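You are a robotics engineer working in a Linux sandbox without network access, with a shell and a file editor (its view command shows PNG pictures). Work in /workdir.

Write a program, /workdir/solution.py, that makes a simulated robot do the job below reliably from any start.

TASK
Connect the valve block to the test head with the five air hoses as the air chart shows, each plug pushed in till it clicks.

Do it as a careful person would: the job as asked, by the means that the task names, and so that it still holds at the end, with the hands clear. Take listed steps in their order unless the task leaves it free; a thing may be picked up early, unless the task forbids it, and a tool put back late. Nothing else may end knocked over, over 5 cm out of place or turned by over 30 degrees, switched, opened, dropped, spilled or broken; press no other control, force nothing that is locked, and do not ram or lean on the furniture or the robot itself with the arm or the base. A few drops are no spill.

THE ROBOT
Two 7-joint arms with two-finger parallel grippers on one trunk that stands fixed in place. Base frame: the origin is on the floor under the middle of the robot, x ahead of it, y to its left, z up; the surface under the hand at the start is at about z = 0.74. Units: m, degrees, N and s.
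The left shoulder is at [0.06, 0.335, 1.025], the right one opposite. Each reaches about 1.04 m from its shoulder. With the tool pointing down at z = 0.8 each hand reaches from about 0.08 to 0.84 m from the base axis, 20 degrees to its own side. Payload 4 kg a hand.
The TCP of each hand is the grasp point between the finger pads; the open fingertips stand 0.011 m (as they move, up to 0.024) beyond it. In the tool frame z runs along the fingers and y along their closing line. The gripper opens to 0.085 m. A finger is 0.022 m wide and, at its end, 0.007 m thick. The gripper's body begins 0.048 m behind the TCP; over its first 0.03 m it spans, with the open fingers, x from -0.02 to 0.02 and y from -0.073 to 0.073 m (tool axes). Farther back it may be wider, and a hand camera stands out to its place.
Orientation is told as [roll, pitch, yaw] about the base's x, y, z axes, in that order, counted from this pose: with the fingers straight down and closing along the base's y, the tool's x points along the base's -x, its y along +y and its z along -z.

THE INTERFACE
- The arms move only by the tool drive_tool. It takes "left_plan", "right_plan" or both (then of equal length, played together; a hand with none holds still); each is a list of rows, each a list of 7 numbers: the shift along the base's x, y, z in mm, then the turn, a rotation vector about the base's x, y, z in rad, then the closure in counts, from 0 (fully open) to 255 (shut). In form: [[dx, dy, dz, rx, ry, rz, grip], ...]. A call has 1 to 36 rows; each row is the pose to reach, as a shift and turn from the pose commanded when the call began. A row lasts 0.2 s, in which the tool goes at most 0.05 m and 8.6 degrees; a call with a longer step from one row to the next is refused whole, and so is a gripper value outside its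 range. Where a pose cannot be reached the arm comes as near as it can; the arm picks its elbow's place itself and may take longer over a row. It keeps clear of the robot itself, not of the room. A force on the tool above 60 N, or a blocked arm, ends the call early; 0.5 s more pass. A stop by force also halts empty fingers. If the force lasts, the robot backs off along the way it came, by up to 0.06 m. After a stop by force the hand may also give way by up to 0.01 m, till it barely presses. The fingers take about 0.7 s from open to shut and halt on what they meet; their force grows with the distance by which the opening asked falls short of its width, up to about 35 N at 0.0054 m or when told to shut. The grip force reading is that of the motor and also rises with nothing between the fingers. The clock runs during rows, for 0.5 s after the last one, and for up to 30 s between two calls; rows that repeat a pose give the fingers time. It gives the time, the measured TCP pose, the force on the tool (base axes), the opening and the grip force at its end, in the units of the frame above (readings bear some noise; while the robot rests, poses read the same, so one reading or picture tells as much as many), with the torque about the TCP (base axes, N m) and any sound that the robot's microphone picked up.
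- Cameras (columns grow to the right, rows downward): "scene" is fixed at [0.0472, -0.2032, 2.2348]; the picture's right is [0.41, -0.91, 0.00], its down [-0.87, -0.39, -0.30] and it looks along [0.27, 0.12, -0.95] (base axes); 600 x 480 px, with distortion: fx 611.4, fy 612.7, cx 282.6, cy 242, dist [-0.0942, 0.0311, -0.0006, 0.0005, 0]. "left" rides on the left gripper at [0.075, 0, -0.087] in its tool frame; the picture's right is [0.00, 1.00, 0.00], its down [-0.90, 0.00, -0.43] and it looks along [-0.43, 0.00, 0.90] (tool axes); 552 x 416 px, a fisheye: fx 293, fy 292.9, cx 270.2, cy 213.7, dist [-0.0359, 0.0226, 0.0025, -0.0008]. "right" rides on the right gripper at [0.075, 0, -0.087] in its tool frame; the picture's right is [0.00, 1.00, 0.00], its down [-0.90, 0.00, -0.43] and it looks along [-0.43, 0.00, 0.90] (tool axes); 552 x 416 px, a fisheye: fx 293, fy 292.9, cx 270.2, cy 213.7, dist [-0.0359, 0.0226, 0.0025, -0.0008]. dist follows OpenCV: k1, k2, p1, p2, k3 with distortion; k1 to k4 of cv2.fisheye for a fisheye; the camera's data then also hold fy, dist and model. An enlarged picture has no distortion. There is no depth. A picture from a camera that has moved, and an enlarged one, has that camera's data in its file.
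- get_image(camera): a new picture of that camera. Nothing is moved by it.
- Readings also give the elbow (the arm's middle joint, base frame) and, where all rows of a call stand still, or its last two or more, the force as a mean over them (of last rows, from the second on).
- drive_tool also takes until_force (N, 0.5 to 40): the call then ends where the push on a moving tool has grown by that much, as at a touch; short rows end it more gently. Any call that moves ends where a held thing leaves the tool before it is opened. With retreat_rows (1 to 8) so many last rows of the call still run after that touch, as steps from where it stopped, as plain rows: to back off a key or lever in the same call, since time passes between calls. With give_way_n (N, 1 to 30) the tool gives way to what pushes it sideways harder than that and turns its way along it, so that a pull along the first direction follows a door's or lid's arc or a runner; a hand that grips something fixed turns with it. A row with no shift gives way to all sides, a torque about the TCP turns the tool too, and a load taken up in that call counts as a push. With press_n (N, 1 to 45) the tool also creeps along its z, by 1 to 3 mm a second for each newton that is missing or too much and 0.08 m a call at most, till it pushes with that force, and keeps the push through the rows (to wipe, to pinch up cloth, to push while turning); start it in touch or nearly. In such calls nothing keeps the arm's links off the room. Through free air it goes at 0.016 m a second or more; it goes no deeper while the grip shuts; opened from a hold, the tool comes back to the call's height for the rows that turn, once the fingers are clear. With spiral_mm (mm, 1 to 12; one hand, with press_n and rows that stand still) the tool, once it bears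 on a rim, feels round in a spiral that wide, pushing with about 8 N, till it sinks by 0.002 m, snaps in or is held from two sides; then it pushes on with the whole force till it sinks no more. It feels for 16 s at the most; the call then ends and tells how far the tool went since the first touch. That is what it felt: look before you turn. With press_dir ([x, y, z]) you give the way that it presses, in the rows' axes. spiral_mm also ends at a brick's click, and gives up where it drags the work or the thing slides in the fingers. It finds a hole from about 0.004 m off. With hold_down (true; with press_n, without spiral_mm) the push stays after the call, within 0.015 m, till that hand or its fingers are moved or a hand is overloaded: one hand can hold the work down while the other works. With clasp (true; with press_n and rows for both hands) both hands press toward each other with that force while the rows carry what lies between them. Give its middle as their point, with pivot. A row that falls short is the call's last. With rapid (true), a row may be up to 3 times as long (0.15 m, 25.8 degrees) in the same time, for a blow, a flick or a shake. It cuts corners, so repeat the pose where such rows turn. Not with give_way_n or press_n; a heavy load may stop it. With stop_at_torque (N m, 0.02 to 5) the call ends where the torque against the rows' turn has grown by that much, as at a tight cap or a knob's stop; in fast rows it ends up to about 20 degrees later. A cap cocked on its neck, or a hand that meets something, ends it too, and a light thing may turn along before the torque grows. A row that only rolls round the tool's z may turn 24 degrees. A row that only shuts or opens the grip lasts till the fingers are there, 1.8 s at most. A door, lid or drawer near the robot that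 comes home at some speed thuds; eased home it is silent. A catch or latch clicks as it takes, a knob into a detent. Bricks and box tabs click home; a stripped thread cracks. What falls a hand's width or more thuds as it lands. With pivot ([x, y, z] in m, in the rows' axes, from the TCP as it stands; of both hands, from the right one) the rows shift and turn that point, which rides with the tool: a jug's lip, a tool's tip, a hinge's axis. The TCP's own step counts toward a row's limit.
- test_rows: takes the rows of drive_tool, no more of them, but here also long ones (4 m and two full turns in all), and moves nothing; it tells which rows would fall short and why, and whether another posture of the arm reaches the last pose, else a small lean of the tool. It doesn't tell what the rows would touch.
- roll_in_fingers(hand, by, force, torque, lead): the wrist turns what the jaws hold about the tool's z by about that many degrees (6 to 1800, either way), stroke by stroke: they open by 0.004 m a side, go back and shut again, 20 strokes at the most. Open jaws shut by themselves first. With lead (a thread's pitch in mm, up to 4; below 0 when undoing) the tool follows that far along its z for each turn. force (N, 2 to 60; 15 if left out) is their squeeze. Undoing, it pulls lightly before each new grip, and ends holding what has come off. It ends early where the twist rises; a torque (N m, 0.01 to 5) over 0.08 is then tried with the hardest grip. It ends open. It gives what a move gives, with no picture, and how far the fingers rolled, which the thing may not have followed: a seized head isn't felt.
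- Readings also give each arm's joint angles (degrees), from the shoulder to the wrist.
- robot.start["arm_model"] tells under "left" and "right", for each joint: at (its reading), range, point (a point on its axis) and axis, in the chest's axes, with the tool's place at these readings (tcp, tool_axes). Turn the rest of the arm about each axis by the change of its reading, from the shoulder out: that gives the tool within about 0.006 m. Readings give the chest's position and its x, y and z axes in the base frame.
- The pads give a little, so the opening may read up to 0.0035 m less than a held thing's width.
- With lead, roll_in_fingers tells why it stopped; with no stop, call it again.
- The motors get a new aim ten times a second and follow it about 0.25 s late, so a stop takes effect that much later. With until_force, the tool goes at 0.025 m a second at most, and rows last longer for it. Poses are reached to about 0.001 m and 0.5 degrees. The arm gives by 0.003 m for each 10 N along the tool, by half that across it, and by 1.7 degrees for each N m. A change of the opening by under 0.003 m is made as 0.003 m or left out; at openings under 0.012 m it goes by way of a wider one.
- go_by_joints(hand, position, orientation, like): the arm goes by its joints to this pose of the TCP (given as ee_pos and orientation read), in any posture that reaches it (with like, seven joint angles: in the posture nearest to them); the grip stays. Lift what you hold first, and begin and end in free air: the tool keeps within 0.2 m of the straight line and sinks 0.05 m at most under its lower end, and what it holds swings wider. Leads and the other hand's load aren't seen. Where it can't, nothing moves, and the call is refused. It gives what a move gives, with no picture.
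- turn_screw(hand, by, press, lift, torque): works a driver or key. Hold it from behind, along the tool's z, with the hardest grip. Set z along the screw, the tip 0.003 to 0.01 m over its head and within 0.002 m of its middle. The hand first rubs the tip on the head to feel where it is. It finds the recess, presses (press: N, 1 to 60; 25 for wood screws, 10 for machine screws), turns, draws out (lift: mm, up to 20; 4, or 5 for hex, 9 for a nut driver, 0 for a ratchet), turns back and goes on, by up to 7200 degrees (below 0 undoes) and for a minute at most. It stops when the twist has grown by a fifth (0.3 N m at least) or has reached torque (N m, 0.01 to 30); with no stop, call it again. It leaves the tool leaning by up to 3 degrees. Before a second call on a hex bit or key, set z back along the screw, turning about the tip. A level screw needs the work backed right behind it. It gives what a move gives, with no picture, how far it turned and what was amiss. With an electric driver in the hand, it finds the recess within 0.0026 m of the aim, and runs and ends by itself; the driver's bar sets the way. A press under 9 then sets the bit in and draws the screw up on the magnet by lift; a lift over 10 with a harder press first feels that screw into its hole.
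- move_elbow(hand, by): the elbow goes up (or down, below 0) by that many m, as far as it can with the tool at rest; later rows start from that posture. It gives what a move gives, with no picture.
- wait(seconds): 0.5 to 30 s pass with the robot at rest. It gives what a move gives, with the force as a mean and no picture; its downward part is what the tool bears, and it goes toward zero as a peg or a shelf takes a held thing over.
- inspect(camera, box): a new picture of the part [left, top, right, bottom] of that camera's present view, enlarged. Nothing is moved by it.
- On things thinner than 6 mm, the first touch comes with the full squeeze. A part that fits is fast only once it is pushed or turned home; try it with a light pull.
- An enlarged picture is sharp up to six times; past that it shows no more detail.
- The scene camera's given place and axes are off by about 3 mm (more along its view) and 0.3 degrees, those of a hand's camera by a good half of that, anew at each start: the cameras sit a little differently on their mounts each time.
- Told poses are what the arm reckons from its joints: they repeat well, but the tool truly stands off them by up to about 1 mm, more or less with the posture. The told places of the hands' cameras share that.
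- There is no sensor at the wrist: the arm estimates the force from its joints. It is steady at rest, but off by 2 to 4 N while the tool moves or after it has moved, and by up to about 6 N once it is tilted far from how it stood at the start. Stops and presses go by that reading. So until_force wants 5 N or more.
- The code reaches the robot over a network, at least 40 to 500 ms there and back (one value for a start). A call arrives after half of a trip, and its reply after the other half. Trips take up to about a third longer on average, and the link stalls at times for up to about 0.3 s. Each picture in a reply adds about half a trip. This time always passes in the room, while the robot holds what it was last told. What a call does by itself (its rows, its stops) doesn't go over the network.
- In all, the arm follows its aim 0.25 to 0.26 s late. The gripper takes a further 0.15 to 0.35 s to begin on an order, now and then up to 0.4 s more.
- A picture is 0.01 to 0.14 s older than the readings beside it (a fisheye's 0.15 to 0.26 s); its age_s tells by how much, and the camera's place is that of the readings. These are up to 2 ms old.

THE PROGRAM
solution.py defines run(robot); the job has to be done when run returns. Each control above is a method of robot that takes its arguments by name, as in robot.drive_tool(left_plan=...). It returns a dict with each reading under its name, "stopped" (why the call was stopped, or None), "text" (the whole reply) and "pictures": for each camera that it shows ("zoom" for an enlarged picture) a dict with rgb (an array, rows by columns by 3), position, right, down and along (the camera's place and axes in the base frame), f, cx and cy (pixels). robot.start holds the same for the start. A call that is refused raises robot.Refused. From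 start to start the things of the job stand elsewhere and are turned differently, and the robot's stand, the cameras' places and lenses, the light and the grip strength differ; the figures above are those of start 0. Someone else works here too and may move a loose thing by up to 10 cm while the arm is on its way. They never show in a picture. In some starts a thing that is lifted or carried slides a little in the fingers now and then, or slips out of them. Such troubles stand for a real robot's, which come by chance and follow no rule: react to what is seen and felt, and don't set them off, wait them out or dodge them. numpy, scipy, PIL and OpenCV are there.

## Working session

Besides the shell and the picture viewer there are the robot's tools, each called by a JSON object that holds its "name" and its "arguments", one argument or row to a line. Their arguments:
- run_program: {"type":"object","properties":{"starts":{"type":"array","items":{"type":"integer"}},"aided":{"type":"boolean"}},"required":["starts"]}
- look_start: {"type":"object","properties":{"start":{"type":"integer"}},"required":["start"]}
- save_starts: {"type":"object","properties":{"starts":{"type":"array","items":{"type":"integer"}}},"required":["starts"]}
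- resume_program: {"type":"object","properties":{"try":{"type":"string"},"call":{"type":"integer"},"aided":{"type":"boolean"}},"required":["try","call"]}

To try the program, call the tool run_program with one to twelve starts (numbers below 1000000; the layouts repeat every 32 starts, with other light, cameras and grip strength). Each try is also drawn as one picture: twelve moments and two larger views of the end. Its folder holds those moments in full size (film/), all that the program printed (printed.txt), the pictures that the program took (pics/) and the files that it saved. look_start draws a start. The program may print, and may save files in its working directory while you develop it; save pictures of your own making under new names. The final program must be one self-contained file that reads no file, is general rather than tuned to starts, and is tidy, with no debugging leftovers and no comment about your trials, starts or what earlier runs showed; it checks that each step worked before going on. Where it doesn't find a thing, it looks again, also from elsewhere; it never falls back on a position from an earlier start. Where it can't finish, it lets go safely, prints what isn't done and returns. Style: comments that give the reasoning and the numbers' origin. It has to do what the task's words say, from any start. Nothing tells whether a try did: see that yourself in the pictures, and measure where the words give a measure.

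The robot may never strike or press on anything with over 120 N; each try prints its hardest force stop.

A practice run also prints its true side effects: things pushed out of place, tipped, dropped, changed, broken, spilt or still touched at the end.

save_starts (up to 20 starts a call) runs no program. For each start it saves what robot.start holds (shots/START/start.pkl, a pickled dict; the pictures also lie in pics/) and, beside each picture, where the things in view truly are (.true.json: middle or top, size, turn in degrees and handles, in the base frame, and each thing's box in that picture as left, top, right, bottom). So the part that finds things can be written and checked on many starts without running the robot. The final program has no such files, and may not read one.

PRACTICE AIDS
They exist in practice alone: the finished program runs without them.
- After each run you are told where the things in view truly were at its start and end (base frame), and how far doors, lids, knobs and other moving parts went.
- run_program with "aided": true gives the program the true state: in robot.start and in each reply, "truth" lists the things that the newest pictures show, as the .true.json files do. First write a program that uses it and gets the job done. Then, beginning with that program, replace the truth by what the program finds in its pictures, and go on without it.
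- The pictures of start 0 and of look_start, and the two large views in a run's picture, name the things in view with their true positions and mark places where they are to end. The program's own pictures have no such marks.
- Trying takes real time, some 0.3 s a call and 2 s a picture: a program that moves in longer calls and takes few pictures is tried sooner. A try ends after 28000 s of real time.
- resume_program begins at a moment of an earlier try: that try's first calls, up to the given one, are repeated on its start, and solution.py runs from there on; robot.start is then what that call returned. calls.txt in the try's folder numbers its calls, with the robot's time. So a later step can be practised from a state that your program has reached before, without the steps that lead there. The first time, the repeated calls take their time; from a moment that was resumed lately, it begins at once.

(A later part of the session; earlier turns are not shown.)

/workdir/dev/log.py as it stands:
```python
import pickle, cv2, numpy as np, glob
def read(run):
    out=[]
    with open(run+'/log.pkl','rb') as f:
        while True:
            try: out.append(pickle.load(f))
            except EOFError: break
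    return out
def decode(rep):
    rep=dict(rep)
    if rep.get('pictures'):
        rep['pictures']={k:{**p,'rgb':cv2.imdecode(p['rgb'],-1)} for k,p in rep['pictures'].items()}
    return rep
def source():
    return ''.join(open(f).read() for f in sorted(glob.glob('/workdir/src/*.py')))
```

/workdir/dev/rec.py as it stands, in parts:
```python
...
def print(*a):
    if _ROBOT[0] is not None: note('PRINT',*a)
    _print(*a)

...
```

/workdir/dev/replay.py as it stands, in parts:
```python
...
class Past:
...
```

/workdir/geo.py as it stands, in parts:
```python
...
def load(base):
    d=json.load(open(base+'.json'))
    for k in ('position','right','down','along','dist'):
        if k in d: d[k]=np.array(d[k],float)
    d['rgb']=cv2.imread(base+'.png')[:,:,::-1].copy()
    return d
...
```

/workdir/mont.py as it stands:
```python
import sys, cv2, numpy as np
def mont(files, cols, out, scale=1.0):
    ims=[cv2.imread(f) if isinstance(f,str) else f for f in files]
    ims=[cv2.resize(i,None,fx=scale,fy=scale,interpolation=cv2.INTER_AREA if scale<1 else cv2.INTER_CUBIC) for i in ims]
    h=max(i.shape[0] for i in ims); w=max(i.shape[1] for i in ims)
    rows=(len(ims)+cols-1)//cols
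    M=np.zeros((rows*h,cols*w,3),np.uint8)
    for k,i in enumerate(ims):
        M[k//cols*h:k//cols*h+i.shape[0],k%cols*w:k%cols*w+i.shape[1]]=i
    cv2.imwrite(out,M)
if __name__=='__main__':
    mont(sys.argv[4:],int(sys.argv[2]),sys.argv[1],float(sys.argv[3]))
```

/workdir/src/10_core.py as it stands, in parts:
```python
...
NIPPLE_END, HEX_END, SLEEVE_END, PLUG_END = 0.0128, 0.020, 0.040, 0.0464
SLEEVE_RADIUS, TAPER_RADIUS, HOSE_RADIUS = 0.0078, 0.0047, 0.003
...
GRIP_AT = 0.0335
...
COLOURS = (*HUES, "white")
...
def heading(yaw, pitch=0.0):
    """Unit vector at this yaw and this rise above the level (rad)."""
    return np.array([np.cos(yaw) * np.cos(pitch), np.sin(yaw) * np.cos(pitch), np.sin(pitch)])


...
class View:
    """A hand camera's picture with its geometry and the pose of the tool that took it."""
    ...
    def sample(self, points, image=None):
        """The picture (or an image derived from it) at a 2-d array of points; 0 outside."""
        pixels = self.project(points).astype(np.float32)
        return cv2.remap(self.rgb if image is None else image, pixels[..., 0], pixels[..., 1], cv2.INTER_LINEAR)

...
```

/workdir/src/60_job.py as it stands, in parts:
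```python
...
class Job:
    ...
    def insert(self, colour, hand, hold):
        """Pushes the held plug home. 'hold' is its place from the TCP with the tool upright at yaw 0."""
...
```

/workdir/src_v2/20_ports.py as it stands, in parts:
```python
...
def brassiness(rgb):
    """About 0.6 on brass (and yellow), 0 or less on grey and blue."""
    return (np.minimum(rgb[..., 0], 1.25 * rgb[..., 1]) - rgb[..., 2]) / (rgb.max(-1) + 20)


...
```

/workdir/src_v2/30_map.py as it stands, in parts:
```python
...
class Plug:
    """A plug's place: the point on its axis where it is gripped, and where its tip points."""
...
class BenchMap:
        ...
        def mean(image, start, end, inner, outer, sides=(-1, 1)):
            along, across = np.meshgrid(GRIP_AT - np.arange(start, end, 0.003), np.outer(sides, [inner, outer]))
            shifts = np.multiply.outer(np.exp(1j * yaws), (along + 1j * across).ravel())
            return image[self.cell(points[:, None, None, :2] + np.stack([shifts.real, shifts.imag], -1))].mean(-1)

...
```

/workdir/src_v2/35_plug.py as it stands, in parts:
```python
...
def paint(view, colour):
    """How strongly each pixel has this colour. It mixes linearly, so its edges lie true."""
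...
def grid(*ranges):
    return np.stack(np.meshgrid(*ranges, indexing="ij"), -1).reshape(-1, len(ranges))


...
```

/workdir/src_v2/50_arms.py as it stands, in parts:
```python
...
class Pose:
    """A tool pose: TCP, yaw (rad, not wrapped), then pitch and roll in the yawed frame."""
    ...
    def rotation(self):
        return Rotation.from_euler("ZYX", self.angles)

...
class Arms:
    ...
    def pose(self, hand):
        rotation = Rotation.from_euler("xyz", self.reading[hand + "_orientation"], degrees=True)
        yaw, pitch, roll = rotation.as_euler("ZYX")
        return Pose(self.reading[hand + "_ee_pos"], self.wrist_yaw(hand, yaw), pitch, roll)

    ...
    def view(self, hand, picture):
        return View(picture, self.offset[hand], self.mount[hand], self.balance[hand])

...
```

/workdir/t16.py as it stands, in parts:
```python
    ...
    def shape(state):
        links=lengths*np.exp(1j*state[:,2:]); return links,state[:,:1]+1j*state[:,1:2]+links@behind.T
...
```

```bash
cd /workdir; for s in 6 15 17 18; do echo == $s; grep -v seat runs/019_start$s/notes.txt | cut -c1-130; done
```

```text
== 6
[17] round green 3.13 shift yellow left g0.75 at [0.46  0.272] yaw 98 by [-0.012 -0.099] turn 20 o17
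[28] round green 1.6 shift red right g0.62 at [ 0.462 -0.247] yaw -108 by [0.006 0.12 ] turn 0 o17
[39] round green 0.434 shift green left g0.31 at [0.389 0.062] yaw 114 by [-0.059  0.011] turn 12 o17
[49] hold green left [  0.    0.  -18.9] [  8.6  -0.9 -16.4] tilt 8 yaw 91.0
[51] press green left [12.7 -0.5  0.6] [-0.5  9.4  0.3] 1 d from two [  8.9  -0.7 -16.5] tilt 9 yaw 90.0
[56] hold green right [  0.    0.  -19.9] [ 13.2  -0.2 -22.6] tilt -8 yaw 90.0
[58] press green right [14.   0.  -1.7] [ 0.2 -6.7  0.1] 1 d from two [ 12.8  -0.4 -21.9] tilt -7 yaw 90.0
[63] round white 0.818 shift red right g0.79 at [ 0.388 -0.118] yaw -128 by [ 0.016 -0.012] turn 4 o17
[74] round red 0.0165 None
[84] hold red left [  0.   0. -20.] [  9.8  -0.1 -19.7] tilt -3 yaw 90.0
[86] press red left [13.  -0.5  0.7] [ 0.  -2.8  0.2] 1 d from two [  9.8  -0.5 -19.9] tilt -3 yaw 90.0
[91] hold red right [  0.    0.  -17.7] [ 11.8   0.1 -17.2] tilt -2 yaw 90.0
[93] press red right [13.7 -0.  -0.7] [ 0.1 -1.2 -0.1] 1 d from two [ 11.6  -0.4 -17.4] tilt -2 yaw 90.0
[98] round white 0.00329 None
[108] hold white left [  0.    0.  -18.7] [ 13.   -0.1 -17.3] tilt -1 yaw 91.0
[110] press white left [12.6 -0.4  0.7] [-0.4  0.   0.5] 1 d from two [ 13.4  -0.8 -17.5] tilt 0 yaw 90.0
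[115] hold white right [  0.    0.  -19.2] [ 11.1   0.3 -20.2] tilt -5 yaw 89.0
[117] press white right [13.6 -0.2 -0.7] [ 0.4 -3.8 -0.2] 1 d from two [ 11.   -0.1 -20.6] tilt -4 yaw 90.0
[122] round yellow 0 None
[132] hold yellow left [  0.    0.  -19.8] [ 14.3   0.2 -16.8] tilt 8 yaw 90.0
[134] press yellow left [13.6 -0.7  0. ] [-0.3  9.   0.3] 1 d from two [ 13.7  -0.4 -16.6] tilt 9 yaw 90.0
[139] hold yellow right [  0.   0. -21.] [ 13.    0.1 -19.4] tilt 8 yaw 89.0
[141] press yellow right [14.  -0.1 -0.4] [ 0.5  9.  -0.1] 1 d from two [ 12.6  -0.1 -20. ] tilt 9 yaw 90.0
[146] round blue 0 None
[156] hold blue left [  0.    0.  -19.8] [  8.   -0.6 -19.7] tilt -7 yaw 90.0
[158] press blue left [13.  -0.6  0.8] [-0.3 -6.3  0. ] 1 d from two [  8.1  -0.5 -19.9] tilt -7 yaw 90.0
[163] hold blue right [  0.   0. -19.] [  9.1  -0.4 -18.5] tilt 1 yaw 90.0
[165] press blue right [13.4 -0.1 -1. ] [0.1 2.2 0.1] 1 d from two [  9.2  -0.3 -18.6] tilt 1 yaw 90.0
[179] unwind right [-171.0, -9.8, -175.1, 96.7, -0.1, 73.7, 175.4]
[182] PRINT All five hoses are connected as the chart shows.
[182] PRINT cpu 30.3
== 15
[17] round blue 4.15 shift green left g1.13 at [0.449 0.341] yaw 90 by [ 0.031 -0.116] turn 0 o24
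[28] round blue 2.25 shift yellow right g1.03 at [ 0.448 -0.109] yaw -101 by [0.027 0.054] turn 12 o17
[39] round yellow 1.04 shift white left g0.02 at [0.447 0.21 ] yaw 105 by [-0.   -0.02] turn 4 o24
[49] hold yellow left [  0.    0.  -20.2] [ 13.2   0.2 -19.7] tilt -0 yaw 91.0
[51] press yellow left [13.9 -0.2 -0.4] [-0.3  0.6  0.4] 1 d from two [ 12.7  -0.8 -20.1] tilt 1 yaw 90.0
[56] hold yellow right [  0.    0.  -20.2] [ 13.7  -0.5 -17.8] tilt 6 yaw 90.0
[58] press yellow right [13.6  0.2 -0.7] [ 0.2  8.1 -0.1] 1 d from two [ 12.8  -0.4 -17.5] tilt 8 yaw 90.0
[63] round blue 1.03 shift white left g0.02 at [0.449 0.21 ] yaw 98 by [-0.015 -0.014] turn -4 o24
[73] hold blue left [  0.    0.  -21.3] [ 13.7   0.  -20.4] tilt 6 yaw 91.0
[75] press blue left [13.7 -0.5 -0.8] [-0.5  7.  -0.1] 1 d from two [ 13.3  -0.6 -20.2] tilt 7 yaw 90.0
[80] hold blue right [  0.    0.  -18.4] [  7.6  -0.3 -18.2] tilt -2 yaw 90.0
[82] press blue right [12.8 -0.1 -0.1] [ 0.3 -0.8 -0.5] 1 d from two [  7.7  -0.1 -18. ] tilt -2 yaw 90.0
[85] unwind right [-171.1, -3.5, -175.5, 104.3, -0.2, 72.4, 175.6]
[90] round red 1.04 shift white left g0.03 at [0.447 0.212] yaw 98 by [-0.015 -0.014] turn -4 o24
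[100] hold red left [  0.    0.  -19.5] [ 10.7  -0.5 -18.4] tilt 6 yaw 91.0
[102] press red left [13.9 -0.4 -0.6] [-0.3  7.2 -0.2] 1 d from two [ 10.2  -0.6 -18.5] tilt 7 yaw 90.0
[107] hold red right [  0.    0.  -18.2] [ 15.1  -0.8 -16.9] tilt 2 yaw 90.0
[109] press red right [12.6  0.1 -0.1] [0.5 3.1 0. ] 1 d from two [ 15.3  -0.2 -16.8] tilt 3 yaw 90.0
[114] round green 1.03 shift white left g0.02 at [0.447 0.212] yaw 98 by [-0.015 -0.014] turn -4 o24
[124] hold green left [  0.    0.  -19.8] [ 14.7  -0.7 -21. ] tilt -2 yaw 90.0
[126] press green left [13.5 -0.3 -0.9] [-1.  -0.8 -0.3] 1 d from two [ 14.4   0.1 -20.8] tilt -1 yaw 89.0
[131] hold green right [  0.   0. -20.] [ 14.2  -0.5 -17.1] tilt 8 yaw 90.0
[133] press green right [13.6 -0.  -0.1] [ 0.2  8.6 -0.2] 1 d from two [ 13.4  -0.2 -17.1] tilt 10 yaw 90.0
[138] round None 0.768 shift white left g0.44 at [0.425 0.161] yaw 80 by [-0.013 -0.015] turn 0 o17
[149] round white 0 None
[159] hold white left [  0.    0.  -20.1] [  8.9  -0.4 -18.8] tilt 4 yaw -105.0
[161] press white left [13.4 -0.3 -0.6] [-0.3  5.  -0.1] 1 d from two [  8.8  -0.6 -18.8] tilt 5 yaw -90.0
[166] hold white right [  0.    0.  -17.9] [ 12.8   0.3 -16.8] tilt -1 yaw -90.0
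[168] press white right [12.8  0.4  0.4] [ 0.4  0.1 -0.4] 1 d from two [ 12.7  -0.5 -17.1] tilt 0 yaw -90.0
[182] PRINT All five hoses are connected as the chart shows.
[182] PRINT cpu 23.9
== 17
[23] round white 2.19 shift white left g0.69 at [ 0.48  -0.064] yaw 98 by [-0.003  0.02 ] turn 4 o17
[40] round white 2.19 shift white right g0.69 at [ 0.492 -0.36 ] yaw 270 by [0.01  0.017] turn 0 o24
[49] unwind left [141.2, -18.3, 101.1, 101.7, 18.6, 75.4, 135.7]
[60] round red 1.48 shift blue left g0.28 at [ 0.415 -0.133] yaw 44 by [-0.153  0.158] turn 44 o17
[70] hold red left [  0.    0.  -20.7] [  9.6  -0.9 -20.2] tilt -2 yaw 90.0
[72] press red left [13.6 -0.3  0.3] [-0.4 -1.5  0.1] 1 d from two [ 10.2  -0.9 -20.8] tilt -3 yaw 90.0
[77] hold red right [  0.    0.  -19.5] [  8.1  -0.1 -18.8] tilt 0 yaw 90.0
[79] press red right [12.9 -0.1  0.8] [ 0.3  0.9 -0.2] 1 d from two [  8.4  -0.3 -19.3] tilt -0 yaw 90.0
[90] round yellow 1.63 shift blue left g0.23 at [ 0.398 -0.151] yaw 49 by [-0.119  0.013] turn 0 o17
[101] round blue 0.289 None
[111] hold blue left [  0.    0.  -21.2] [ 12.3  -0.4 -18.5] tilt 9 yaw 90.0
[113] press blue left [14.6 -0.4 -0.5] [-0.3 10.7  0.4] 1 d from two [ 11.9  -0.7 -18.5] tilt 11 yaw 90.0
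[118] hold blue right [  0.    0.  -21.6] [  9.5  -0.8 -19.8] tilt 7 yaw 90.0
[120] press blue right [13.4 -0.1  0.2] [0.6 8.2 0. ] 1 d from two [  9.2  -0.2 -19.9] tilt 7 yaw 90.0
[125] round yellow 0.0635 None
[135] hold yellow left [  0.    0.  -21.7] [ 11.9  -0.3 -19.2] tilt 11 yaw 91.0
[137] press yellow left [14.3 -0.5 -0. ] [-0.1 12.4  0.5] 1 d from two [ 11.9  -0.6 -19.5] tilt 12 yaw 90.0
[142] hold yellow right [  0.    0.  -18.4] [ 15.2  -0.2 -19.5] tilt -7 yaw 89.0
[144] press yellow right [13.8  0.1 -0.3] [ 0.1 -5.8  0. ] 1 d from two [ 14.8  -0.5 -19. ] tilt -5 yaw 90.0
[149] round green 0.0458 None
[159] hold green left [  0.    0.  -19.8] [ 13.9  -0.3 -17.5] tilt 11 yaw 90.0
[161] press green left [13.9 -0.5 -0.8] [-0.2 12.1  0.1] 1 d from two [ 14.1  -0.6 -16.8] tilt 12 yaw 90.0
[166] hold green right [  0.    0.  -20.4] [  8.5  -0.8 -18.8] tilt 9 yaw 90.0
[168] press green right [12.8  0.1  0.4] [ 0.1  9.  -0.3] 1 d from two [  8.9  -0.5 -18.7] tilt 9 yaw 90.0
[173] round white 0 None
[183] hold white left [  0.    0.  -19.9] [ 11.4  -0.9 -18.6] tilt 5 yaw 91.0
[185] press white left [14.  -0.5 -0.4] [-0.4  6.   0.1] 1 d from two [ 11.7  -0.7 -18.5] tilt 5 yaw 90.0
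[190] hold white right [  0.   0. -20.] [ 10.3  -0.4 -20.1] tilt -4 yaw 90.0
[192] press white right [13.5  0.3  0.4] [ 0.3 -3.8 -0.4] 1 d from two [ 10.1  -0.6 -20.2] tilt -4 yaw 90.0
[206] PRINT All five hoses are connected as the chart shows.
[206] PRINT cpu 48.7
== 18
[0] unwind right [34.2, 11.5, 60.7, 86.2, -10.0, 88.1, -153.6]
[19] round white 0.848 shift yellow left g0.79 at [ 0.446 -0.21 ] yaw 102 by [ 0.018 -0.008] turn -4 o17
[30] round green 0.757 shift yellow left g0.70 at [ 0.442 -0.162] yaw 112 by [-0.019 -0.007] turn -4 o17
[41] round green 1.28 shift yellow left g0.91 at [ 0.386 -0.093] yaw 109 by [ 0.011 -0.016] turn -4 o17
[52] round green 1.29 shift yellow left g0.73 at [ 0.358 -0.036] yaw 120 by [-0.087  0.05 ] turn 20 o24
[55] PRINT Trying again: stopped in row 6 (left hand): the force on the tool changed by as much as was asked; the commanded pose n
[60] round green 1.26 shift yellow left g0.68 at [ 0.39  -0.096] yaw 115 by [0.073 0.034] turn -16 o17
[71] round yellow 0.0476 None
[81] hold yellow left [  0.    0.  -21.7] [ 10.6   0.6 -21.2] tilt 5 yaw 80.0
[83] press yellow left [13.4 -0.4 -0.7] [-0.5  6.   0.1] 1 d from two [ 10.6   0.4 -21.4] tilt 6 yaw 90.0
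[88] hold yellow right [  0.    0.  -18.6] [ 13.3   0.4 -17.5] tilt 3 yaw 96.0
[90] press yellow right [12.5 -0.2 -0.1] [ 0.1  3.9 -0.2] 1 d from two [ 13.3   0.2 -17.7] tilt 4 yaw 90.0
[95] round green 0.0679 None
[105] hold green left [  0.    0.  -20.2] [ 11.5   0.2 -20.1] tilt 2 yaw 90.0
[107] press green left [13.3 -0.3 -1.1] [-0.4  3.   0. ] 1 d from two [ 11.7   0.4 -19.9] tilt 3 yaw 90.0
[112] hold green right [  0.    0.  -20.4] [ 10.8   0.5 -18.1] tilt 8 yaw 90.0
[114] press green right [12.4 -0.2  0.1] [-0.   9.4  0. ] 1 d from two [ 10.9   0.2 -18.8] tilt 9 yaw 90.0
[119] round blue 0.056 None
[129] hold blue left [  0.    0.  -19.7] [  9.2   0.3 -19.3] tilt 7 yaw 89.0
[131] press blue left [12.8 -0.2 -0.9] [-0.6  8.2 -0. ] 1 d from two [  9.8   0.3 -19.2] tilt 7 yaw 90.0
[136] hold blue right [  0.    0.  -20.1] [  9.7   0.3 -19.6] tilt 6 yaw 90.0
[138] press blue right [12.  -0.2 -1. ] [ 0.2  7.  -0.1] 1 d from two [  9.8   0.3 -19. ] tilt 7 yaw 90.0
[143] round red 0.0118 None
[153] hold red left [  0.    0.  -18.3] [ 10.8   0.1 -18.3] tilt 2 yaw 90.0
[155] press red left [13.8 -0.2 -0.6] [-0.4  2.7  0.3] 1 d from two [ 10.3   0.3 -18.5] tilt 3 yaw 90.0
[160] hold red right [  0.    0.  -22.2] [ 10.1   0.9 -21.2] tilt 6 yaw 90.0
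[162] press red right [12.9 -0.3 -0.6] [-0.2  6.8 -0.2] 1 d from two [  9.5   0.3 -21. ] tilt 7 yaw 90.0
[167] round white 0 None
[177] hold white left [  0.    0.  -19.3] [ 10.6   0.8 -20.7] tilt -1 yaw 90.0
[179] press white left [13.5 -0.2 -1.4] [-0.4  0.3  0.1] 1 d from two [ 10.6   0.3 -20.3] tilt -1 yaw 90.0
[184] hold white right [  0.    0.  -20.2] [  9.4  -0.1 -18.7] tilt 21 yaw 88.0
[186] press white right [ 7.6 -0.2 -2.5] [-0.4 13.   0.9] 0 d from two [  8.8   0.  -19.9] tilt 17 yaw 89.0
[187] press white right [ 8.4 -0.2 -3.5] [-0.  12.2  0.9] 0  [  8.9   0.2 -19.6] tilt 19 yaw 90.0
[188] press white right [ 9.  -0.5 -2.5] [-0.3  9.1  0.6] 0  [  8.4   0.3 -19.3] tilt 16 yaw 90.0
[189] press white right [10.1 -0.5 -3.1] [-0.3 14.4  0.8] 0  [  8.2   0.3 -20.1] tilt 16 yaw 89.0
[190] press white right [14.1 -0.7 -3.5] [-0.  17.5  0.7] 1  [  8.1   0.7 -20. ] tilt 18 yaw 90.0
[206] PRINT All five hoses are connected as the chart shows.
[206] PRINT cpu 38.4
```

```bash
cd /workdir; cat > dev/holds.py <<'EOF'
import sys,re; sys.path.insert(0,'/workdir/dev')
from replay import *
def samples(dirs):
    out=[]
    for d in dirs:
        c=d+'/holds.pkl'
        if not os.path.exists(c):
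            P=Past(d); S=[]
            for line in open(d+'/notes.txt'):
                m=re.match(r'\[(\d+)\] hold (\w+) (\w+)',line)
                if not m: continue
                i,colour,hand=int(m[1]),m[2],m[3]
                r=P.L[i-1][2]; a=P.job.arms; a.reading=r; pose=a.pose(hand)
                T=[t for t in P.L[i][2].get('truth',[]) if t['name']==colour+' hose plug']
                if not T: continue
                t=min(T,key=lambda t:np.linalg.norm(np.array(t['centre'])-pose.position))
                pitch=np.radians(t.get('tilt',90)-90)+pose.angles[1]
                cen=pose.rotation.inv().apply(np.array(t['centre'])-pose.position)
                pic=list(P.L[i][2]['pictures'].values())[0]
                S.append(dict(d=d,i=i,colour=colour,hand=hand,pic=pic,args=(a.offset[hand],a.mount[hand],a.balance[hand]),point=cen-0.0105*heading(0,pitch),pitch=pitch,pos=pose.position,ang=pose.angles))
            pickle.dump(S,open(c,'wb'))
        out+=pickle.load(open(c,'rb'))
    return out
def view_of(s):
    return View({**s['pic'],'rgb':cv2.imdecode(s['pic']['rgb'],-1)},*s['args'])
EOF
cat > t18.py <<'EOF'
import sys; sys.path.insert(0,'dev')
from holds import *
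S=samples(sorted(glob.glob('runs/018*')+glob.glob('runs/019*')))
print(len(S),view_of(S[0]).rgb.shape)
ims=[]
pick=[s for s in S if s['d'].endswith('019_start18')][::2]+[s for s in S if s['d'].endswith('018_start9')][1::2]
for s in pick:
    v=view_of(s); n=v.rgb.shape[0]
    im=(255*(v.rgb/255)**0.6).astype(np.uint8)[int(.12*n):int(.86*n),int(.32*n):int(.68*n),::-1]
    ims.append(cv2.resize(im,(300,616),interpolation=cv2.INTER_AREA))
cv2.imwrite('view/m.png',np.vstack([np.hstack(ims[:5]),np.hstack(ims[5:])]))
EOF
python3 t18.py
```

```text
81 (552, 552, 3)
```

View /workdir/view/m.png

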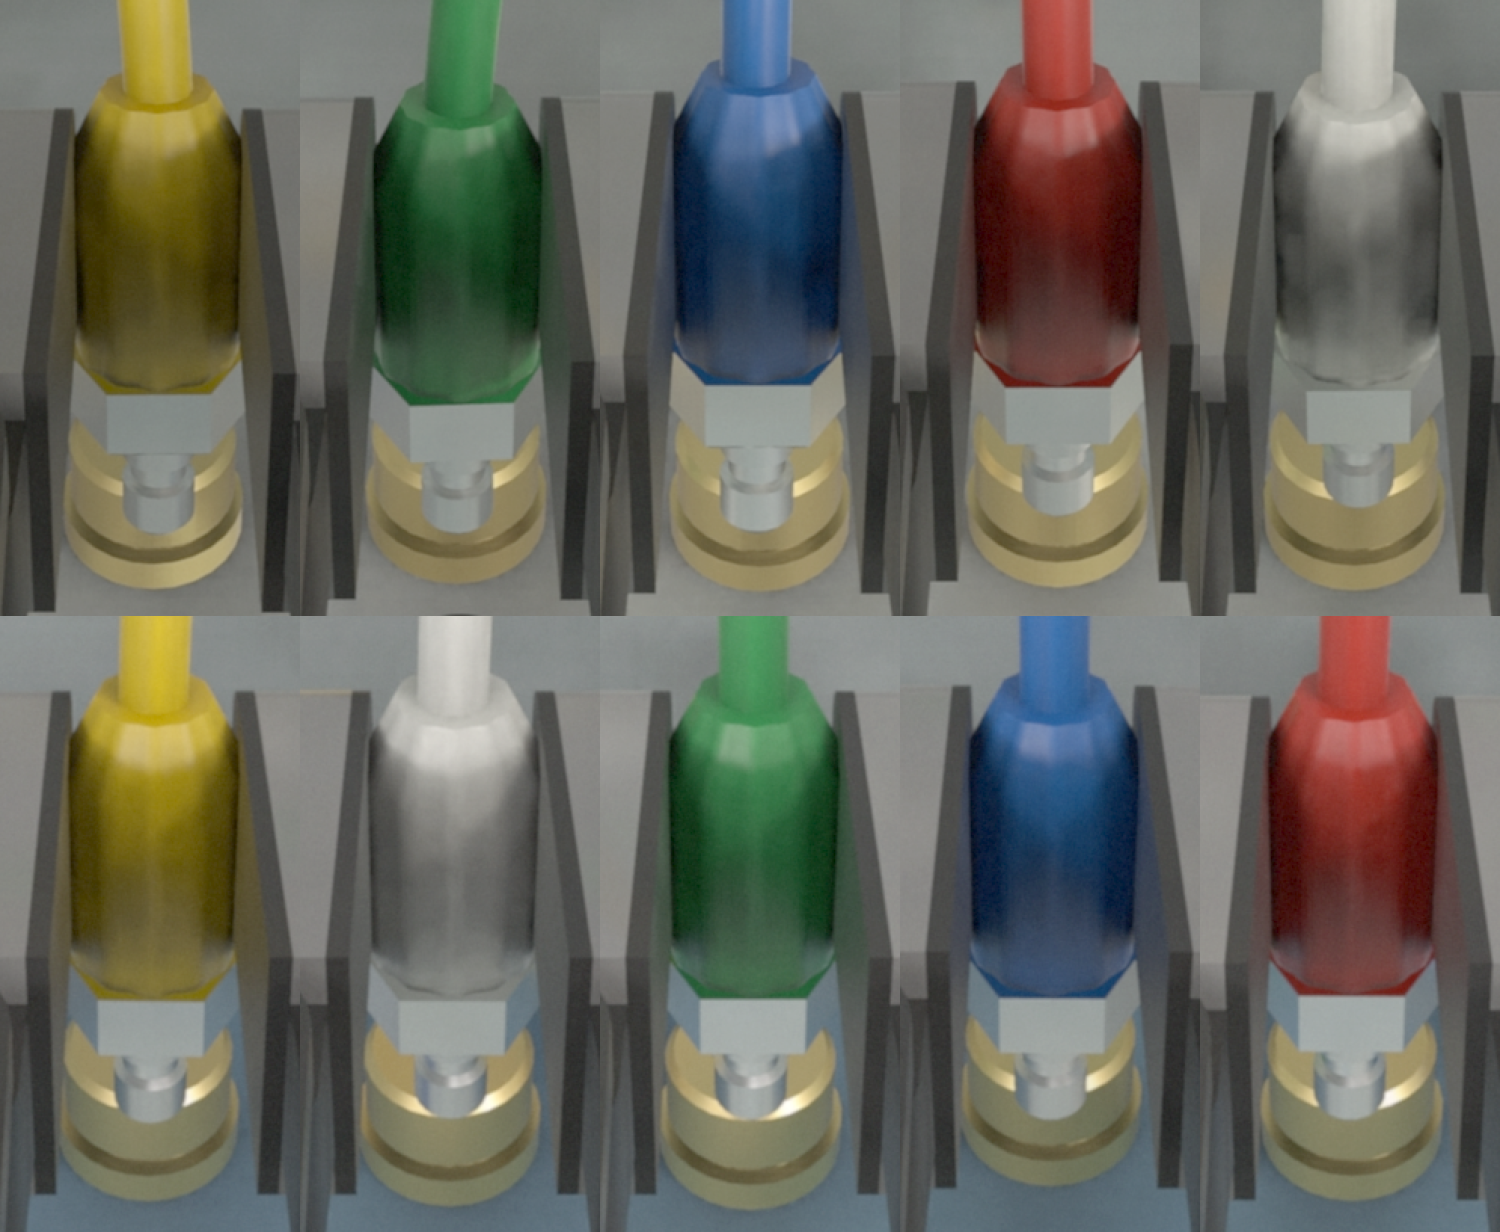

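```bash
cd /workdir; cat > t19.py <<'EOF'
import sys,time; sys.path.insert(0,'dev')
from holds import *
S=samples(sorted(glob.glob('runs/018*')+glob.glob('runs/019*')+glob.glob('runs/02*')))
NIPPLE_RADIUS=0.0036
TIP=float(os.environ.get('TIP',0)); RS=float(os.environ.get('RS',SLEEVE_RADIUS)); RE=float(os.environ.get('RE',PLUG_END))
def fit_held_plug(view, colour, guess, dbg=None):
    rgb = cv2.GaussianBlur(view.rgb, (0, 0), 1.2) / view.balance
    def ring(s, radius, degrees):
        """Points (from the tip, leftward, up) on both sides, at these angles from the top, and their radial directions."""
        s, radius, turn = np.broadcast_arrays(s, radius, np.radians(degrees))
        radial = np.column_stack([0 * turn, np.sin(turn), np.cos(turn)])
        points = radial * radius[:, None] + np.outer(s, [1, 0, 0])
        return np.vstack([points, points * [1, -1, 1]]), np.vstack([radial, radial * [1, -1, 1]])
    share=np.linspace(0,0.5,4)
    parts = [(np.log(paint(view, colour)+10), *ring(np.r_[[RE]*3, RE - share*(RE-SLEEVE_END)], np.r_[[TAPER_RADIUS]*3, TAPER_RADIUS+share*(SLEEVE_RADIUS-TAPER_RADIUS)], [135,127,120,110,110,110,110])),
             (-np.log(rgb.mean(-1) + 10), *ring(np.linspace(0.027, 0.039, 7), RS, 90)),
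             (-brassiness(rgb), *ring(TIP, NIPPLE_RADIUS, np.linspace(5, 75, 7)))]
    parts=[(im.astype(np.float32),p,n) for im,p,n in parts]
    def strengths(poses, reach):
        yaw, pitch = poses[:, 3], poses[:, 4]
        axes = np.stack([-heading(yaw, pitch), heading(yaw + np.pi / 2, 0*yaw), heading(yaw, pitch + np.pi / 2)]).transpose(2,0,1)
        out=[]
        for image, points, outward in parts:
            inner, outer = (view.sample(poses[:, None, :3] + (points + side * reach * outward - [GRIP_AT, 0, 0]) @ axes, image) for side in (-1, 1))
            out.append(np.tanh((inner - outer)/0.6).mean(1))
        return np.array(out)
    start = np.r_[guess.point, guess.yaw, guess.pitch]
    def poses(offsets):
        turn=Rotation.from_euler('z',guess.yaw)
        return start+np.column_stack([turn.apply(offsets[:,:3]),offsets[:,3:]])
    spread=np.array([0.004,0.0005,0.003,0.03,0.2])
    offs=grid(np.arange(-0.008,0.0081,0.0005),[0.0],np.arange(-0.008,0.0041,0.001),[0.0],np.radians(np.arange(-20,41,1.5)))
    def score(o,reach): return strengths(poses(o),reach).sum(0)-0.01*((o/spread)**2).sum(1)
    best=offs[score(offs,0.0006).argmax()]
    steps=grid(*[np.arange(-2,3)]*5)
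    # x, z and pitch
    for k in (1,1,0.5,0.5,0.25):
        offs=best+k*steps*np.array([0.0003,0.00015,0.0005,0.005,0.008])
        best=offs[score(offs,0.0003).argmax()]
    p=poses(best[None])[0]
    if dbg is not None: dbg.update(parts=parts,pose=p,st=strengths(p[None],0.0003)[:,0],best=best)
    return Plug(p[:3],*p[3:])
if __name__=='__main__':
  E=[]; ims=[]
  for s in S:
    v=view_of(s); pose=Pose(s['pos'],*s['ang']); hold=Plug([0,0,-0.0185],0)
    guess=Plug(pose.position + pose.rotation.apply(hold.point), pose.angles[0], hold.pitch - pose.angles[1])
    d={}; t=time.time(); f=fit_held_plug(v,s['colour'],guess,d); t=time.time()-t
    pt=pose.rotation.inv().apply(f.point-pose.position); pitch=f.pitch+pose.angles[1]
    tip=pt+GRIP_AT*heading(0,pitch)-(s['point']+GRIP_AT*heading(0,s['pitch']))
    e=np.r_[1000*(pt-s['point']),np.degrees(pitch-s['pitch']),1000*tip[2]]; E.append(e)
    if len(sys.argv)>1: print(s['d'][5:],s['i'],s['colour'],s['hand'],'true',(1000*s['point']).round(1),'%.0f'%np.degrees(s['pitch']),'err',e.round(1),d['st'].round(2),'yaw %.1f'%np.degrees(d['best'][3]),'%.2f'%t)
  E=np.array(E); print('mean',E.mean(0),'sd',E.std(0),'max',abs(E).max(0))
  for c in COLOURS: k=[s['colour']==c for s in S]; print(c,E[k].mean(0).round(1),E[k].std(0).round(1))
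EOF
python3 t19.py v
```

```text
018_start10 101 green left true [  0.8  -0.3 -16.7] 0 err [ 1.1  0.3 -3.1  0.6 -2.7] [0.85 0.84 0.47] yaw 0.1 0.30
018_start10 108 green right true [  0.2   0.5 -17.5] 4 err [ 2.  -0.5 -3.4  0.9 -2.8] [0.87 0.86 0.36] yaw 0.1 0.30
018_start10 131 yellow left true [  0.8   0.4 -16.1] 0 err [ 1.8  0.1 -4.4  1.2 -3.7] [0.96 0.8  0.44] yaw 0.4 0.30
018_start10 138 yellow right true [  0.1   0.7 -17.3] 0 err [ 1.5 -0.6 -3.2  0.7 -2.8] [0.98 0.83 0.39] yaw -0.1 0.28
018_start10 155 red left true [  0.8   0.6 -16.5] 0 err [ 0.5 -0.  -4.   0.9 -3.5] [0.95 0.8  0.43] yaw 0.1 0.27
018_start10 162 red right true [ -0.5   0.3 -18. ] 3 err [ 2.1 -0.1 -2.9  1.  -2.3] [0.95 0.85 0.38] yaw -0.1 0.24
018_start10 179 white left true [  0.3   0.6 -16. ] -1 err [ 1.7 -0.2 -4.9  1.7 -3.9] [0.15 0.78 0.4 ] yaw 0.2 0.29
018_start10 186 white right true [  3.    0.3 -23.6] 7 err [ 0.4 -0.2 -1.9  1.1 -1.3] [0.1  0.84 0.39] yaw -0.1 0.26
018_start10 199 white right true [  0.6   0.7 -23.1] 2 err [-0.3 -0.6 -0.7 -1.4 -1.5] [0.17 0.82 0.51] yaw 0.4 0.25
018_start10 232 blue left true [  0.9  -0.2 -16.8] 0 err [ 1.5  0.4 -3.7  0.8 -3.3] [0.91 0.83 0.45] yaw -0.1 0.24
018_start10 239 blue right true [  0.5   0.9 -17.9] 3 err [ 1.5 -0.5 -2.5  0.9 -1.9] [0.9  0.84 0.34] yaw -0.1 0.23
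018_start14 27 green left true [  0.1  -0.2 -19.2] -0 err [ 2.3 -0.1 -3.6  1.8 -2.6] [0.93 0.85 0.43] yaw 0.2 0.24
018_start14 34 green right true [  0.5  -0.4 -17.5] 4 err [ 1.9  0.7 -2.6 -0.3 -2.8] [0.83 0.8  0.41] yaw -0.2 0.26
018_start14 56 white left true [  0.2   0.2 -18.2] 0 err [ 2.8 -0.5 -4.   0.7 -3.6] [0.29 0.7  0.43] yaw 0.2 0.28
018_start14 63 white right true [  0.3   0.4 -16.7] 0 err [ 2.1 -0.4 -3.6  0.7 -3.2] [0.22 0.7  0.43] yaw -0.3 0.29
018_start14 104 yellow left true [ -0.4  -0.4 -18.4] 2 err [ 2.6  0.2 -3.8  2.5 -2.3] [0.96 0.75 0.43] yaw 0.1 0.26
018_start14 111 yellow right true [ -0.3  -0.3 -17.3] 1 err [ 2.5  0.7 -4.6  1.8 -3.6] [0.97 0.78 0.43] yaw -0.2 0.26
018_start14 128 blue left true [  2.1   0.3 -21.1] 5 err [ 1.3 -0.2 -2.3 -0.2 -2.4] [0.93 0.8  0.44] yaw 0.2 0.25
018_start14 138 blue right true [ -0.7   0.4 -16.5] 0 err [ 1.9 -0.  -4.2  2.  -3. ] [0.92 0.84 0.41] yaw 0.0 0.23
018_start14 155 red left true [ -0.6  -0.1 -18.5] -0 err [ 2.8  0.  -3.4  2.  -2.3] [0.96 0.81 0.39] yaw 0.4 0.28
018_start14 162 red right true [ -0.2   0.3 -17.6] 1 err [ 1.9  0.3 -3.6  1.2 -2.9] [0.97 0.83 0.39] yaw -0.1 0.32
018_start7 60 green left true [ -0.1   0.2 -18.3] 0 err [ 1.9 -0.3 -2.4  0.4 -2.1] [0.86 0.8  0.44] yaw 0.1 0.30
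018_start7 67 green right true [ -0.1   0.6 -17.2] 3 err [ 1.4 -0.4 -3.3  1.4 -2.5] [0.83 0.82 0.37] yaw -0.1 0.31
018_start7 95 white left true [ -0.8   0.2 -17.7] 2 err [ 7.  -0.2 -1.5 -8.  -6.2] [0.08 0.76 0.42] yaw 0.3 0.33
018_start7 102 white right true [  0.9  -0.4 -15.6] 1 err [ 3.6  0.2 -3.  -4.7 -5.7] [0.08 0.8  0.4 ] yaw -0.1 0.28
018_start7 119 yellow left true [ -1.7   0.5 -17.9] 1 err [ 2.9 -0.5 -2.7  1.4 -1.9] [0.96 0.73 0.4 ] yaw 0.1 0.27
018_start7 126 yellow right true [  1.1  -0.5 -16.9] 0 err [ 1.2  0.5 -4.1  1.3 -3.4] [0.97 0.79 0.4 ] yaw -0.4 0.24
018_start7 143 red left true [ -0.5   0.4 -17.8] 0 err [ 2.1 -0.  -3.1  1.3 -2.4] [0.96 0.8  0.38] yaw -0.1 0.24
018_start7 150 red right true [ -0.2   0.1 -16.6] 0 err [ 1.  -0.1 -3.6  1.3 -2.8] [0.95 0.79 0.39] yaw -0.1 0.26
018_start7 183 blue left true [ -1.3   0.3 -18.3] 0 err [ 2.5 -0.5 -3.5  1.4 -2.7] [0.94 0.79 0.39] yaw -0.1 0.25
018_start7 190 blue right true [  0.3   0.4 -16.4] 0 err [ 1.5  0.  -4.   1.3 -3.3] [0.93 0.81 0.38] yaw -0.2 0.29
018_start9 29 yellow left true [ -0.2  -0.6 -16.4] 0 err [ 2.   0.9 -4.9  2.6 -3.4] [0.94 0.75 0.34] yaw 0.7 0.26
018_start9 36 yellow right true [ -1.1   0.  -18.2] 0 err [ 2.7 -0.  -3.3  1.7 -2.3] [0.96 0.77 0.35] yaw -0.1 0.28
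018_start9 64 white left true [ -0.2   0.4 -16.4] 0 err [ 4.7  0.1 -4.3 -3.7 -6.4] [0.08 0.71 0.42] yaw 0.3 0.28
018_start9 71 white right true [ -1.4   0.1 -17.4] -2 err [ 6.2 -0.1 -3.6 -4.2 -6.1] [0.07 0.7  0.4 ] yaw -0.2 0.29
018_start9 88 green left true [ -0.5  -0.3 -17.1] 0 err [ 2.3  0.4 -3.7  0.6 -3.4] [0.88 0.81 0.37] yaw 0.6 0.26
018_start9 95 green right true [ -1.8   0.6 -17.9] -1 err [ 3.3 -0.6 -3.4  1.5 -2.5] [0.88 0.84 0.38] yaw -0.3 0.25
018_start9 112 blue left true [  0.2   0.3 -16.5] 0 err [-0.2  0.4 -1.3 -1.4 -2.1] [0.94 0.55 0.4 ] yaw 0.6 0.24
018_start9 119 blue right true [ -0.2   0.3 -17.8] 0 err [ 2.5 -0.2 -4.1  1.6 -3.2] [0.9  0.79 0.33] yaw -0.2 0.29
018_start9 139 red left true [  0.7  -0.  -17.5] 0 err [ 1.8  0.3 -4.8  1.7 -3.8] [0.94 0.81 0.39] yaw 0.5 0.30
018_start9 146 red right true [ -1.4   0.5 -18.4] 0 err [ 2.6 -0.4 -3.8  2.  -2.6] [0.95 0.79 0.32] yaw -0.2 0.32
019_start15 49 yellow left true [  2.7   0.2 -19.6] -0 err [ 1.3  0.1 -2.8  0.6 -2.5] [0.96 0.81 0.43] yaw 0.4 0.31
019_start15 56 yellow right true [  3.2  -0.5 -18.9] 6 err [ 1.3  0.7 -2.9  0.6 -2.6] [0.93 0.85 0.43] yaw -0.6 0.26
019_start15 73 blue left true [  3.2   0.  -21.5] 6 err [ 0.9  0.1 -1.5  0.2 -1.4] [0.85 0.78 0.43] yaw 0.2 0.27
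019_start15 80 blue right true [ -2.9  -0.3 -17.9] -2 err [ 2.5  0.4 -2.9  1.  -2.3] [0.96 0.82 0.51] yaw -0.1 0.25
019_start15 100 red left true [  0.3  -0.5 -19.6] 6 err [ 0.5  0.8 -2.1 -0.2 -2.2] [0.9  0.79 0.4 ] yaw 0.4 0.24
019_start15 107 red right true [  4.6  -0.8 -17.3] 2 err [ 3.   0.5 -4.2  1.5 -3.3] [0.82 0.85 0.44] yaw -0.2 0.25
019_start15 124 green left true [  4.2  -0.7 -20.7] -2 err [ 1.2  0.8 -1.8  0.1 -1.7] [0.86 0.84 0.45] yaw 0.1 0.25
019_start15 131 green right true [  3.8  -0.5 -18.5] 8 err [ 1.1  0.3 -2.8  0.8 -2.4] [0.79 0.86 0.38] yaw -0.3 0.26
019_start15 159 white left true [ -1.6  -0.4 -19.6] 4 err [  6.    0.5  -1.7 -10.3  -7.7] [0.1  0.8  0.44] yaw 0.3 0.28
019_start15 166 white right true [  2.3   0.3 -16.7] -1 err [ 2.5 -0.2 -3.1  0.1 -3. ] [0.11 0.85 0.44] yaw -0.1 0.29
019_start17 70 red left true [ -0.9  -0.9 -19.7] -2 err [ 1.   0.9 -3.  -0.6 -3.3] [0.96 0.81 0.39] yaw 0.2 0.26
019_start17 77 red right true [ -2.4  -0.1 -18.9] 0 err [ 1.3  0.2 -2.4 -0.6 -2.7] [0.96 0.87 0.53] yaw -0.2 0.26
019_start17 111 blue left true [  2.   -0.4 -20.2] 9 err [ 0.5  0.7 -2.8  0.3 -2.6] [0.84 0.79 0.41] yaw -0.1 0.27
019_start17 118 blue right true [ -1.   -0.8 -21.2] 7 err [ 0.7  0.8 -1.3 -0.7 -1.7] [0.87 0.83 0.35] yaw -0.1 0.26
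019_start17 135 yellow left true [  1.6  -0.3 -21.2] 11 err [ 0.3  0.4 -2.3 -0.2 -2.4] [0.87 0.77 0.37] yaw 0.4 0.24
019_start17 142 yellow right true [  4.8  -0.2 -18.3] -7 err [ 1.7  0.4 -3.2  0.4 -3. ] [0.98 0.81 0.47] yaw -0.6 0.26
019_start17 159 green left true [  3.6  -0.3 -19.5] 11 err [ 0.8  0.2 -1.5 -1.3 -2.3] [0.75 0.8  0.35] yaw 0.4 0.23
019_start17 166 green right true [ -1.8  -0.8 -20.3] 9 err [ 1.   0.9 -1.2 -0.5 -1.4] [0.8  0.83 0.35] yaw -0.3 0.25
019_start17 183 white left true [  1.   -0.9 -19.5] 5 err [ 3.8  0.9 -2.2 -5.6 -5.5] [0.12 0.75 0.44] yaw 0.2 0.26
019_start17 190 white right true [ -0.1  -0.4 -19.3] -4 err [ 1.1  0.5 -2.2 -0.7 -2.7] [0.17 0.77 0.58] yaw -0.4 0.24
019_start18 81 yellow left true [  0.2   0.6 -22.2] 5 err [ 1.4 -0.7 -1.7  0.3 -1.5] [0.9  0.79 0.41] yaw 0.1 0.24
019_start18 88 yellow right true [  2.8   0.4 -18.1] 3 err [ 2.4  0.2 -2.5  0.7 -2.1] [0.96 0.75 0.44] yaw -0.4 0.28
019_start18 105 green left true [  1.    0.2 -20.6] 2 err [ 1.9  0.  -1.8  0.6 -1.5] [0.81 0.77 0.44] yaw 0.0 0.26
019_start18 112 green right true [  0.4   0.5 -19.6] 8 err [ 1.7 -0.2 -2.1  0.8 -1.7] [0.75 0.84 0.44] yaw -0.4 0.28
019_start18 129 blue left true [ -1.2   0.3 -20.6] 7 err [ 1.8 -0.5 -1.6 -0.1 -1.6] [0.82 0.79 0.42] yaw -0.1 0.26
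019_start18 136 blue right true [ -0.7   0.3 -20.8] 6 err [ 1.9  0.  -1.4  0.6 -1. ] [0.8  0.81 0.35] yaw -0.3 0.29
019_start18 153 red left true [  0.3   0.1 -18.7] 2 err [ 1.9 -0.2 -3.3  1.3 -2.5] [0.91 0.8  0.42] yaw 0.1 0.26
019_start18 160 red right true [ -0.3   0.9 -22.4] 6 err [ 1.4 -0.5 -1.5  0.2 -1.4] [0.91 0.8  0.36] yaw -0.4 0.25
019_start18 177 white left true [  0.1   0.8 -20.6] -1 err [ 1.9 -0.5 -2.2  0.2 -2.1] [0.19 0.75 0.39] yaw 0.2 0.26
019_start18 184 white right true [ -0.4  -0.1 -22.5] 21 err [  5.8   0.2  -0.5 -12.5  -7.6] [0.08 0.78 0.42] yaw 0.1 0.26
019_start6 49 green left true [ -1.8  -0.9 -17.9] 8 err [ 1.9  1.  -3.4  0.6 -3.1] [0.78 0.79 0.43] yaw 0.4 0.25
019_start6 56 green right true [  2.8  -0.2 -21.3] -8 err [ 1.2  0.5 -1.7  0.8 -1.2] [0.95 0.83 0.55] yaw -0.1 0.27
019_start6 84 red left true [ -0.7  -0.1 -19. ] -3 err [ 0.8  0.1 -2.5 -0.6 -2.8] [0.96 0.73 0.36] yaw 0.3 0.26
019_start6 91 red right true [  1.3   0.1 -16.8] -2 err [ 2.7  0.3 -3.3  1.7 -2.3] [0.98 0.82 0.42] yaw -0.3 0.27
019_start6 108 white left true [  2.5  -0.1 -17.1] -1 err [ 3.4  0.2 -5.3  1.7 -4.3] [0.13 0.66 0.43] yaw 0.5 0.28
019_start6 115 white right true [  0.6   0.3 -19.4] -5 err [ 4.4 -0.1 -2.4 -4.2 -4.9] [0.12 0.69 0.54] yaw -0.3 0.28
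019_start6 132 yellow left true [  3.9   0.2 -18.3] 8 err [ 1.5  0.1 -3.8  0.9 -3.3] [0.91 0.67 0.41] yaw 0.7 0.27
019_start6 139 yellow right true [  2.6   0.1 -20.9] 8 err [ 0.7 -0.  -1.3  0.2 -1.2] [0.94 0.69 0.46] yaw -0.4 0.27
019_start6 156 blue left true [ -2.4  -0.6 -18.5] -7 err [ 1.2  0.7 -3.1 -0.2 -3.2] [0.94 0.75 0.43] yaw 0.2 0.24
019_start6 163 blue right true [ -1.4  -0.4 -18.8] 1 err [ 0.6  0.7 -4.   0.4 -3.8] [0.91 0.79 0.36] yaw 0.0 0.24
mean [ 2.     0.118 -2.914 -0.025 -2.925] sd [1.349 0.44  1.051 2.537 1.342] max [ 7.017  1.018  5.321 12.467  7.733]
red [ 1.7  0.1 -3.2  0.9 -2.7] [0.8 0.4 0.8 0.9 0.6]
yellow [ 1.7  0.2 -3.2  1.  -2.6] [0.7 0.5 1.  0.8 0.7]
green [ 1.7  0.2 -2.6  0.5 -2.3] [0.6 0.5 0.8 0.7 0.6]
blue [ 1.4  0.1 -2.8  0.5 -2.5] [0.8 0.4 1.1 0.9 0.8]
white [ 3.4 -0.  -2.8 -2.9 -4.5] [2.1 0.4 1.3 4.2 2. ]
```

```bash
cd /workdir; sed -i 's|(np.log(paint(view, colour)+10), |(paint(view, colour)/float(os.environ.get("PS",50)), |; s|-0.01\*((o/spread)|-float(os.environ.get("PW",0.01))*((o/spread)|; s|score(offs,0.0003).argmax|score(offs,float(os.environ.get("RCH",0.0003))).argmax|' t19.py; (RS=0.0076 python3 t19.py; RS=0.0076 PW=0.003 RCH=0.0002 python3 t19.py) > /tmp/a & (RS=0.0076 PS=80 python3 t19.py;  RS=0.0076 PS=30 PW=0.003 python3 t19.py) > /tmp/b; wait; cat /tmp/a /tmp/b
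```

```text
mean [ 0.529  0.111 -0.544 -1.954 -1.681] sd [1.038 0.446 0.981 1.355 0.874] max [5.138 1.01  2.923 9.281 4.953]
red [ 0.5  0.1 -0.7 -1.6 -1.7] [0.8 0.4 0.8 0.9 0.5]
yellow [ 0.5  0.1 -0.7 -1.6 -1.7] [0.7 0.5 0.9 0.9 0.6]
green [ 0.5  0.2 -0.4 -1.7 -1.4] [0.6 0.5 0.8 0.7 0.7]
blue [ 0.2  0.1 -0.4 -1.9 -1.5] [0.7 0.4 1.1 0.9 0.7]
white [ 0.9 -0.  -0.5 -2.8 -2.1] [1.8 0.4 1.2 2.3 1.3]
mean [ 0.863  0.114 -1.063 -1.562 -1.972] sd [1.081 0.444 0.934 1.433 0.918] max [5.511 1.012 3.302 9.396 5.261]
red [ 0.7  0.1 -1.2 -1.2 -1.9] [0.9 0.4 0.8 0.9 0.5]
yellow [ 0.8  0.2 -1.3 -1.2 -1.9] [0.7 0.5 0.8 0.7 0.6]
green [ 0.9  0.2 -1.  -1.2 -1.7] [0.5 0.5 0.7 0.8 0.6]
blue [ 0.5  0.1 -0.9 -1.5 -1.8] [0.8 0.4 1.1 1.  0.7]
white [ 1.3 -0.  -1.  -2.7 -2.5] [1.8 0.4 1.  2.3 1.5]
mean [ 0.7    0.111 -0.461 -2.41  -1.863] sd [1.246 0.443 0.98  2.351 1.2  ] max [ 5.138  1.011  2.923 14.779  6.761]
red [ 0.4  0.1 -0.6 -1.7 -1.6] [0.8 0.4 0.8 0.9 0.5]
yellow [ 0.4  0.1 -0.6 -1.7 -1.6] [0.8 0.5 0.9 0.8 0.6]
green [ 0.5  0.2 -0.4 -1.7 -1.4] [0.6 0.5 0.8 0.7 0.7]
blue [ 0.2  0.1 -0.4 -2.  -1.5] [0.7 0.4 1.1 0.9 0.7]
white [ 1.9 -0.  -0.3 -4.8 -3.1] [1.9 0.4 1.2 4.  1.8]
mean [ 0.567  0.113 -0.665 -1.791 -1.707] sd [0.883 0.445 0.982 1.12  0.834] max [4.04  1.01  3.428 6.942 4.839]
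red [ 0.6  0.1 -0.9 -1.5 -1.8] [0.9 0.4 0.8 0.9 0.5]
yellow [ 0.6  0.2 -0.8 -1.6 -1.8] [0.7 0.5 0.8 0.8 0.6]
green [ 0.6  0.2 -0.4 -1.7 -1.4] [0.6 0.5 0.8 0.7 0.7]
blue [ 0.4  0.1 -0.6 -1.8 -1.7] [0.6 0.4 1.1 0.8 0.8]
white [ 0.7 -0.  -0.5 -2.3 -1.9] [1.3 0.4 1.2 1.8 1.3]
```

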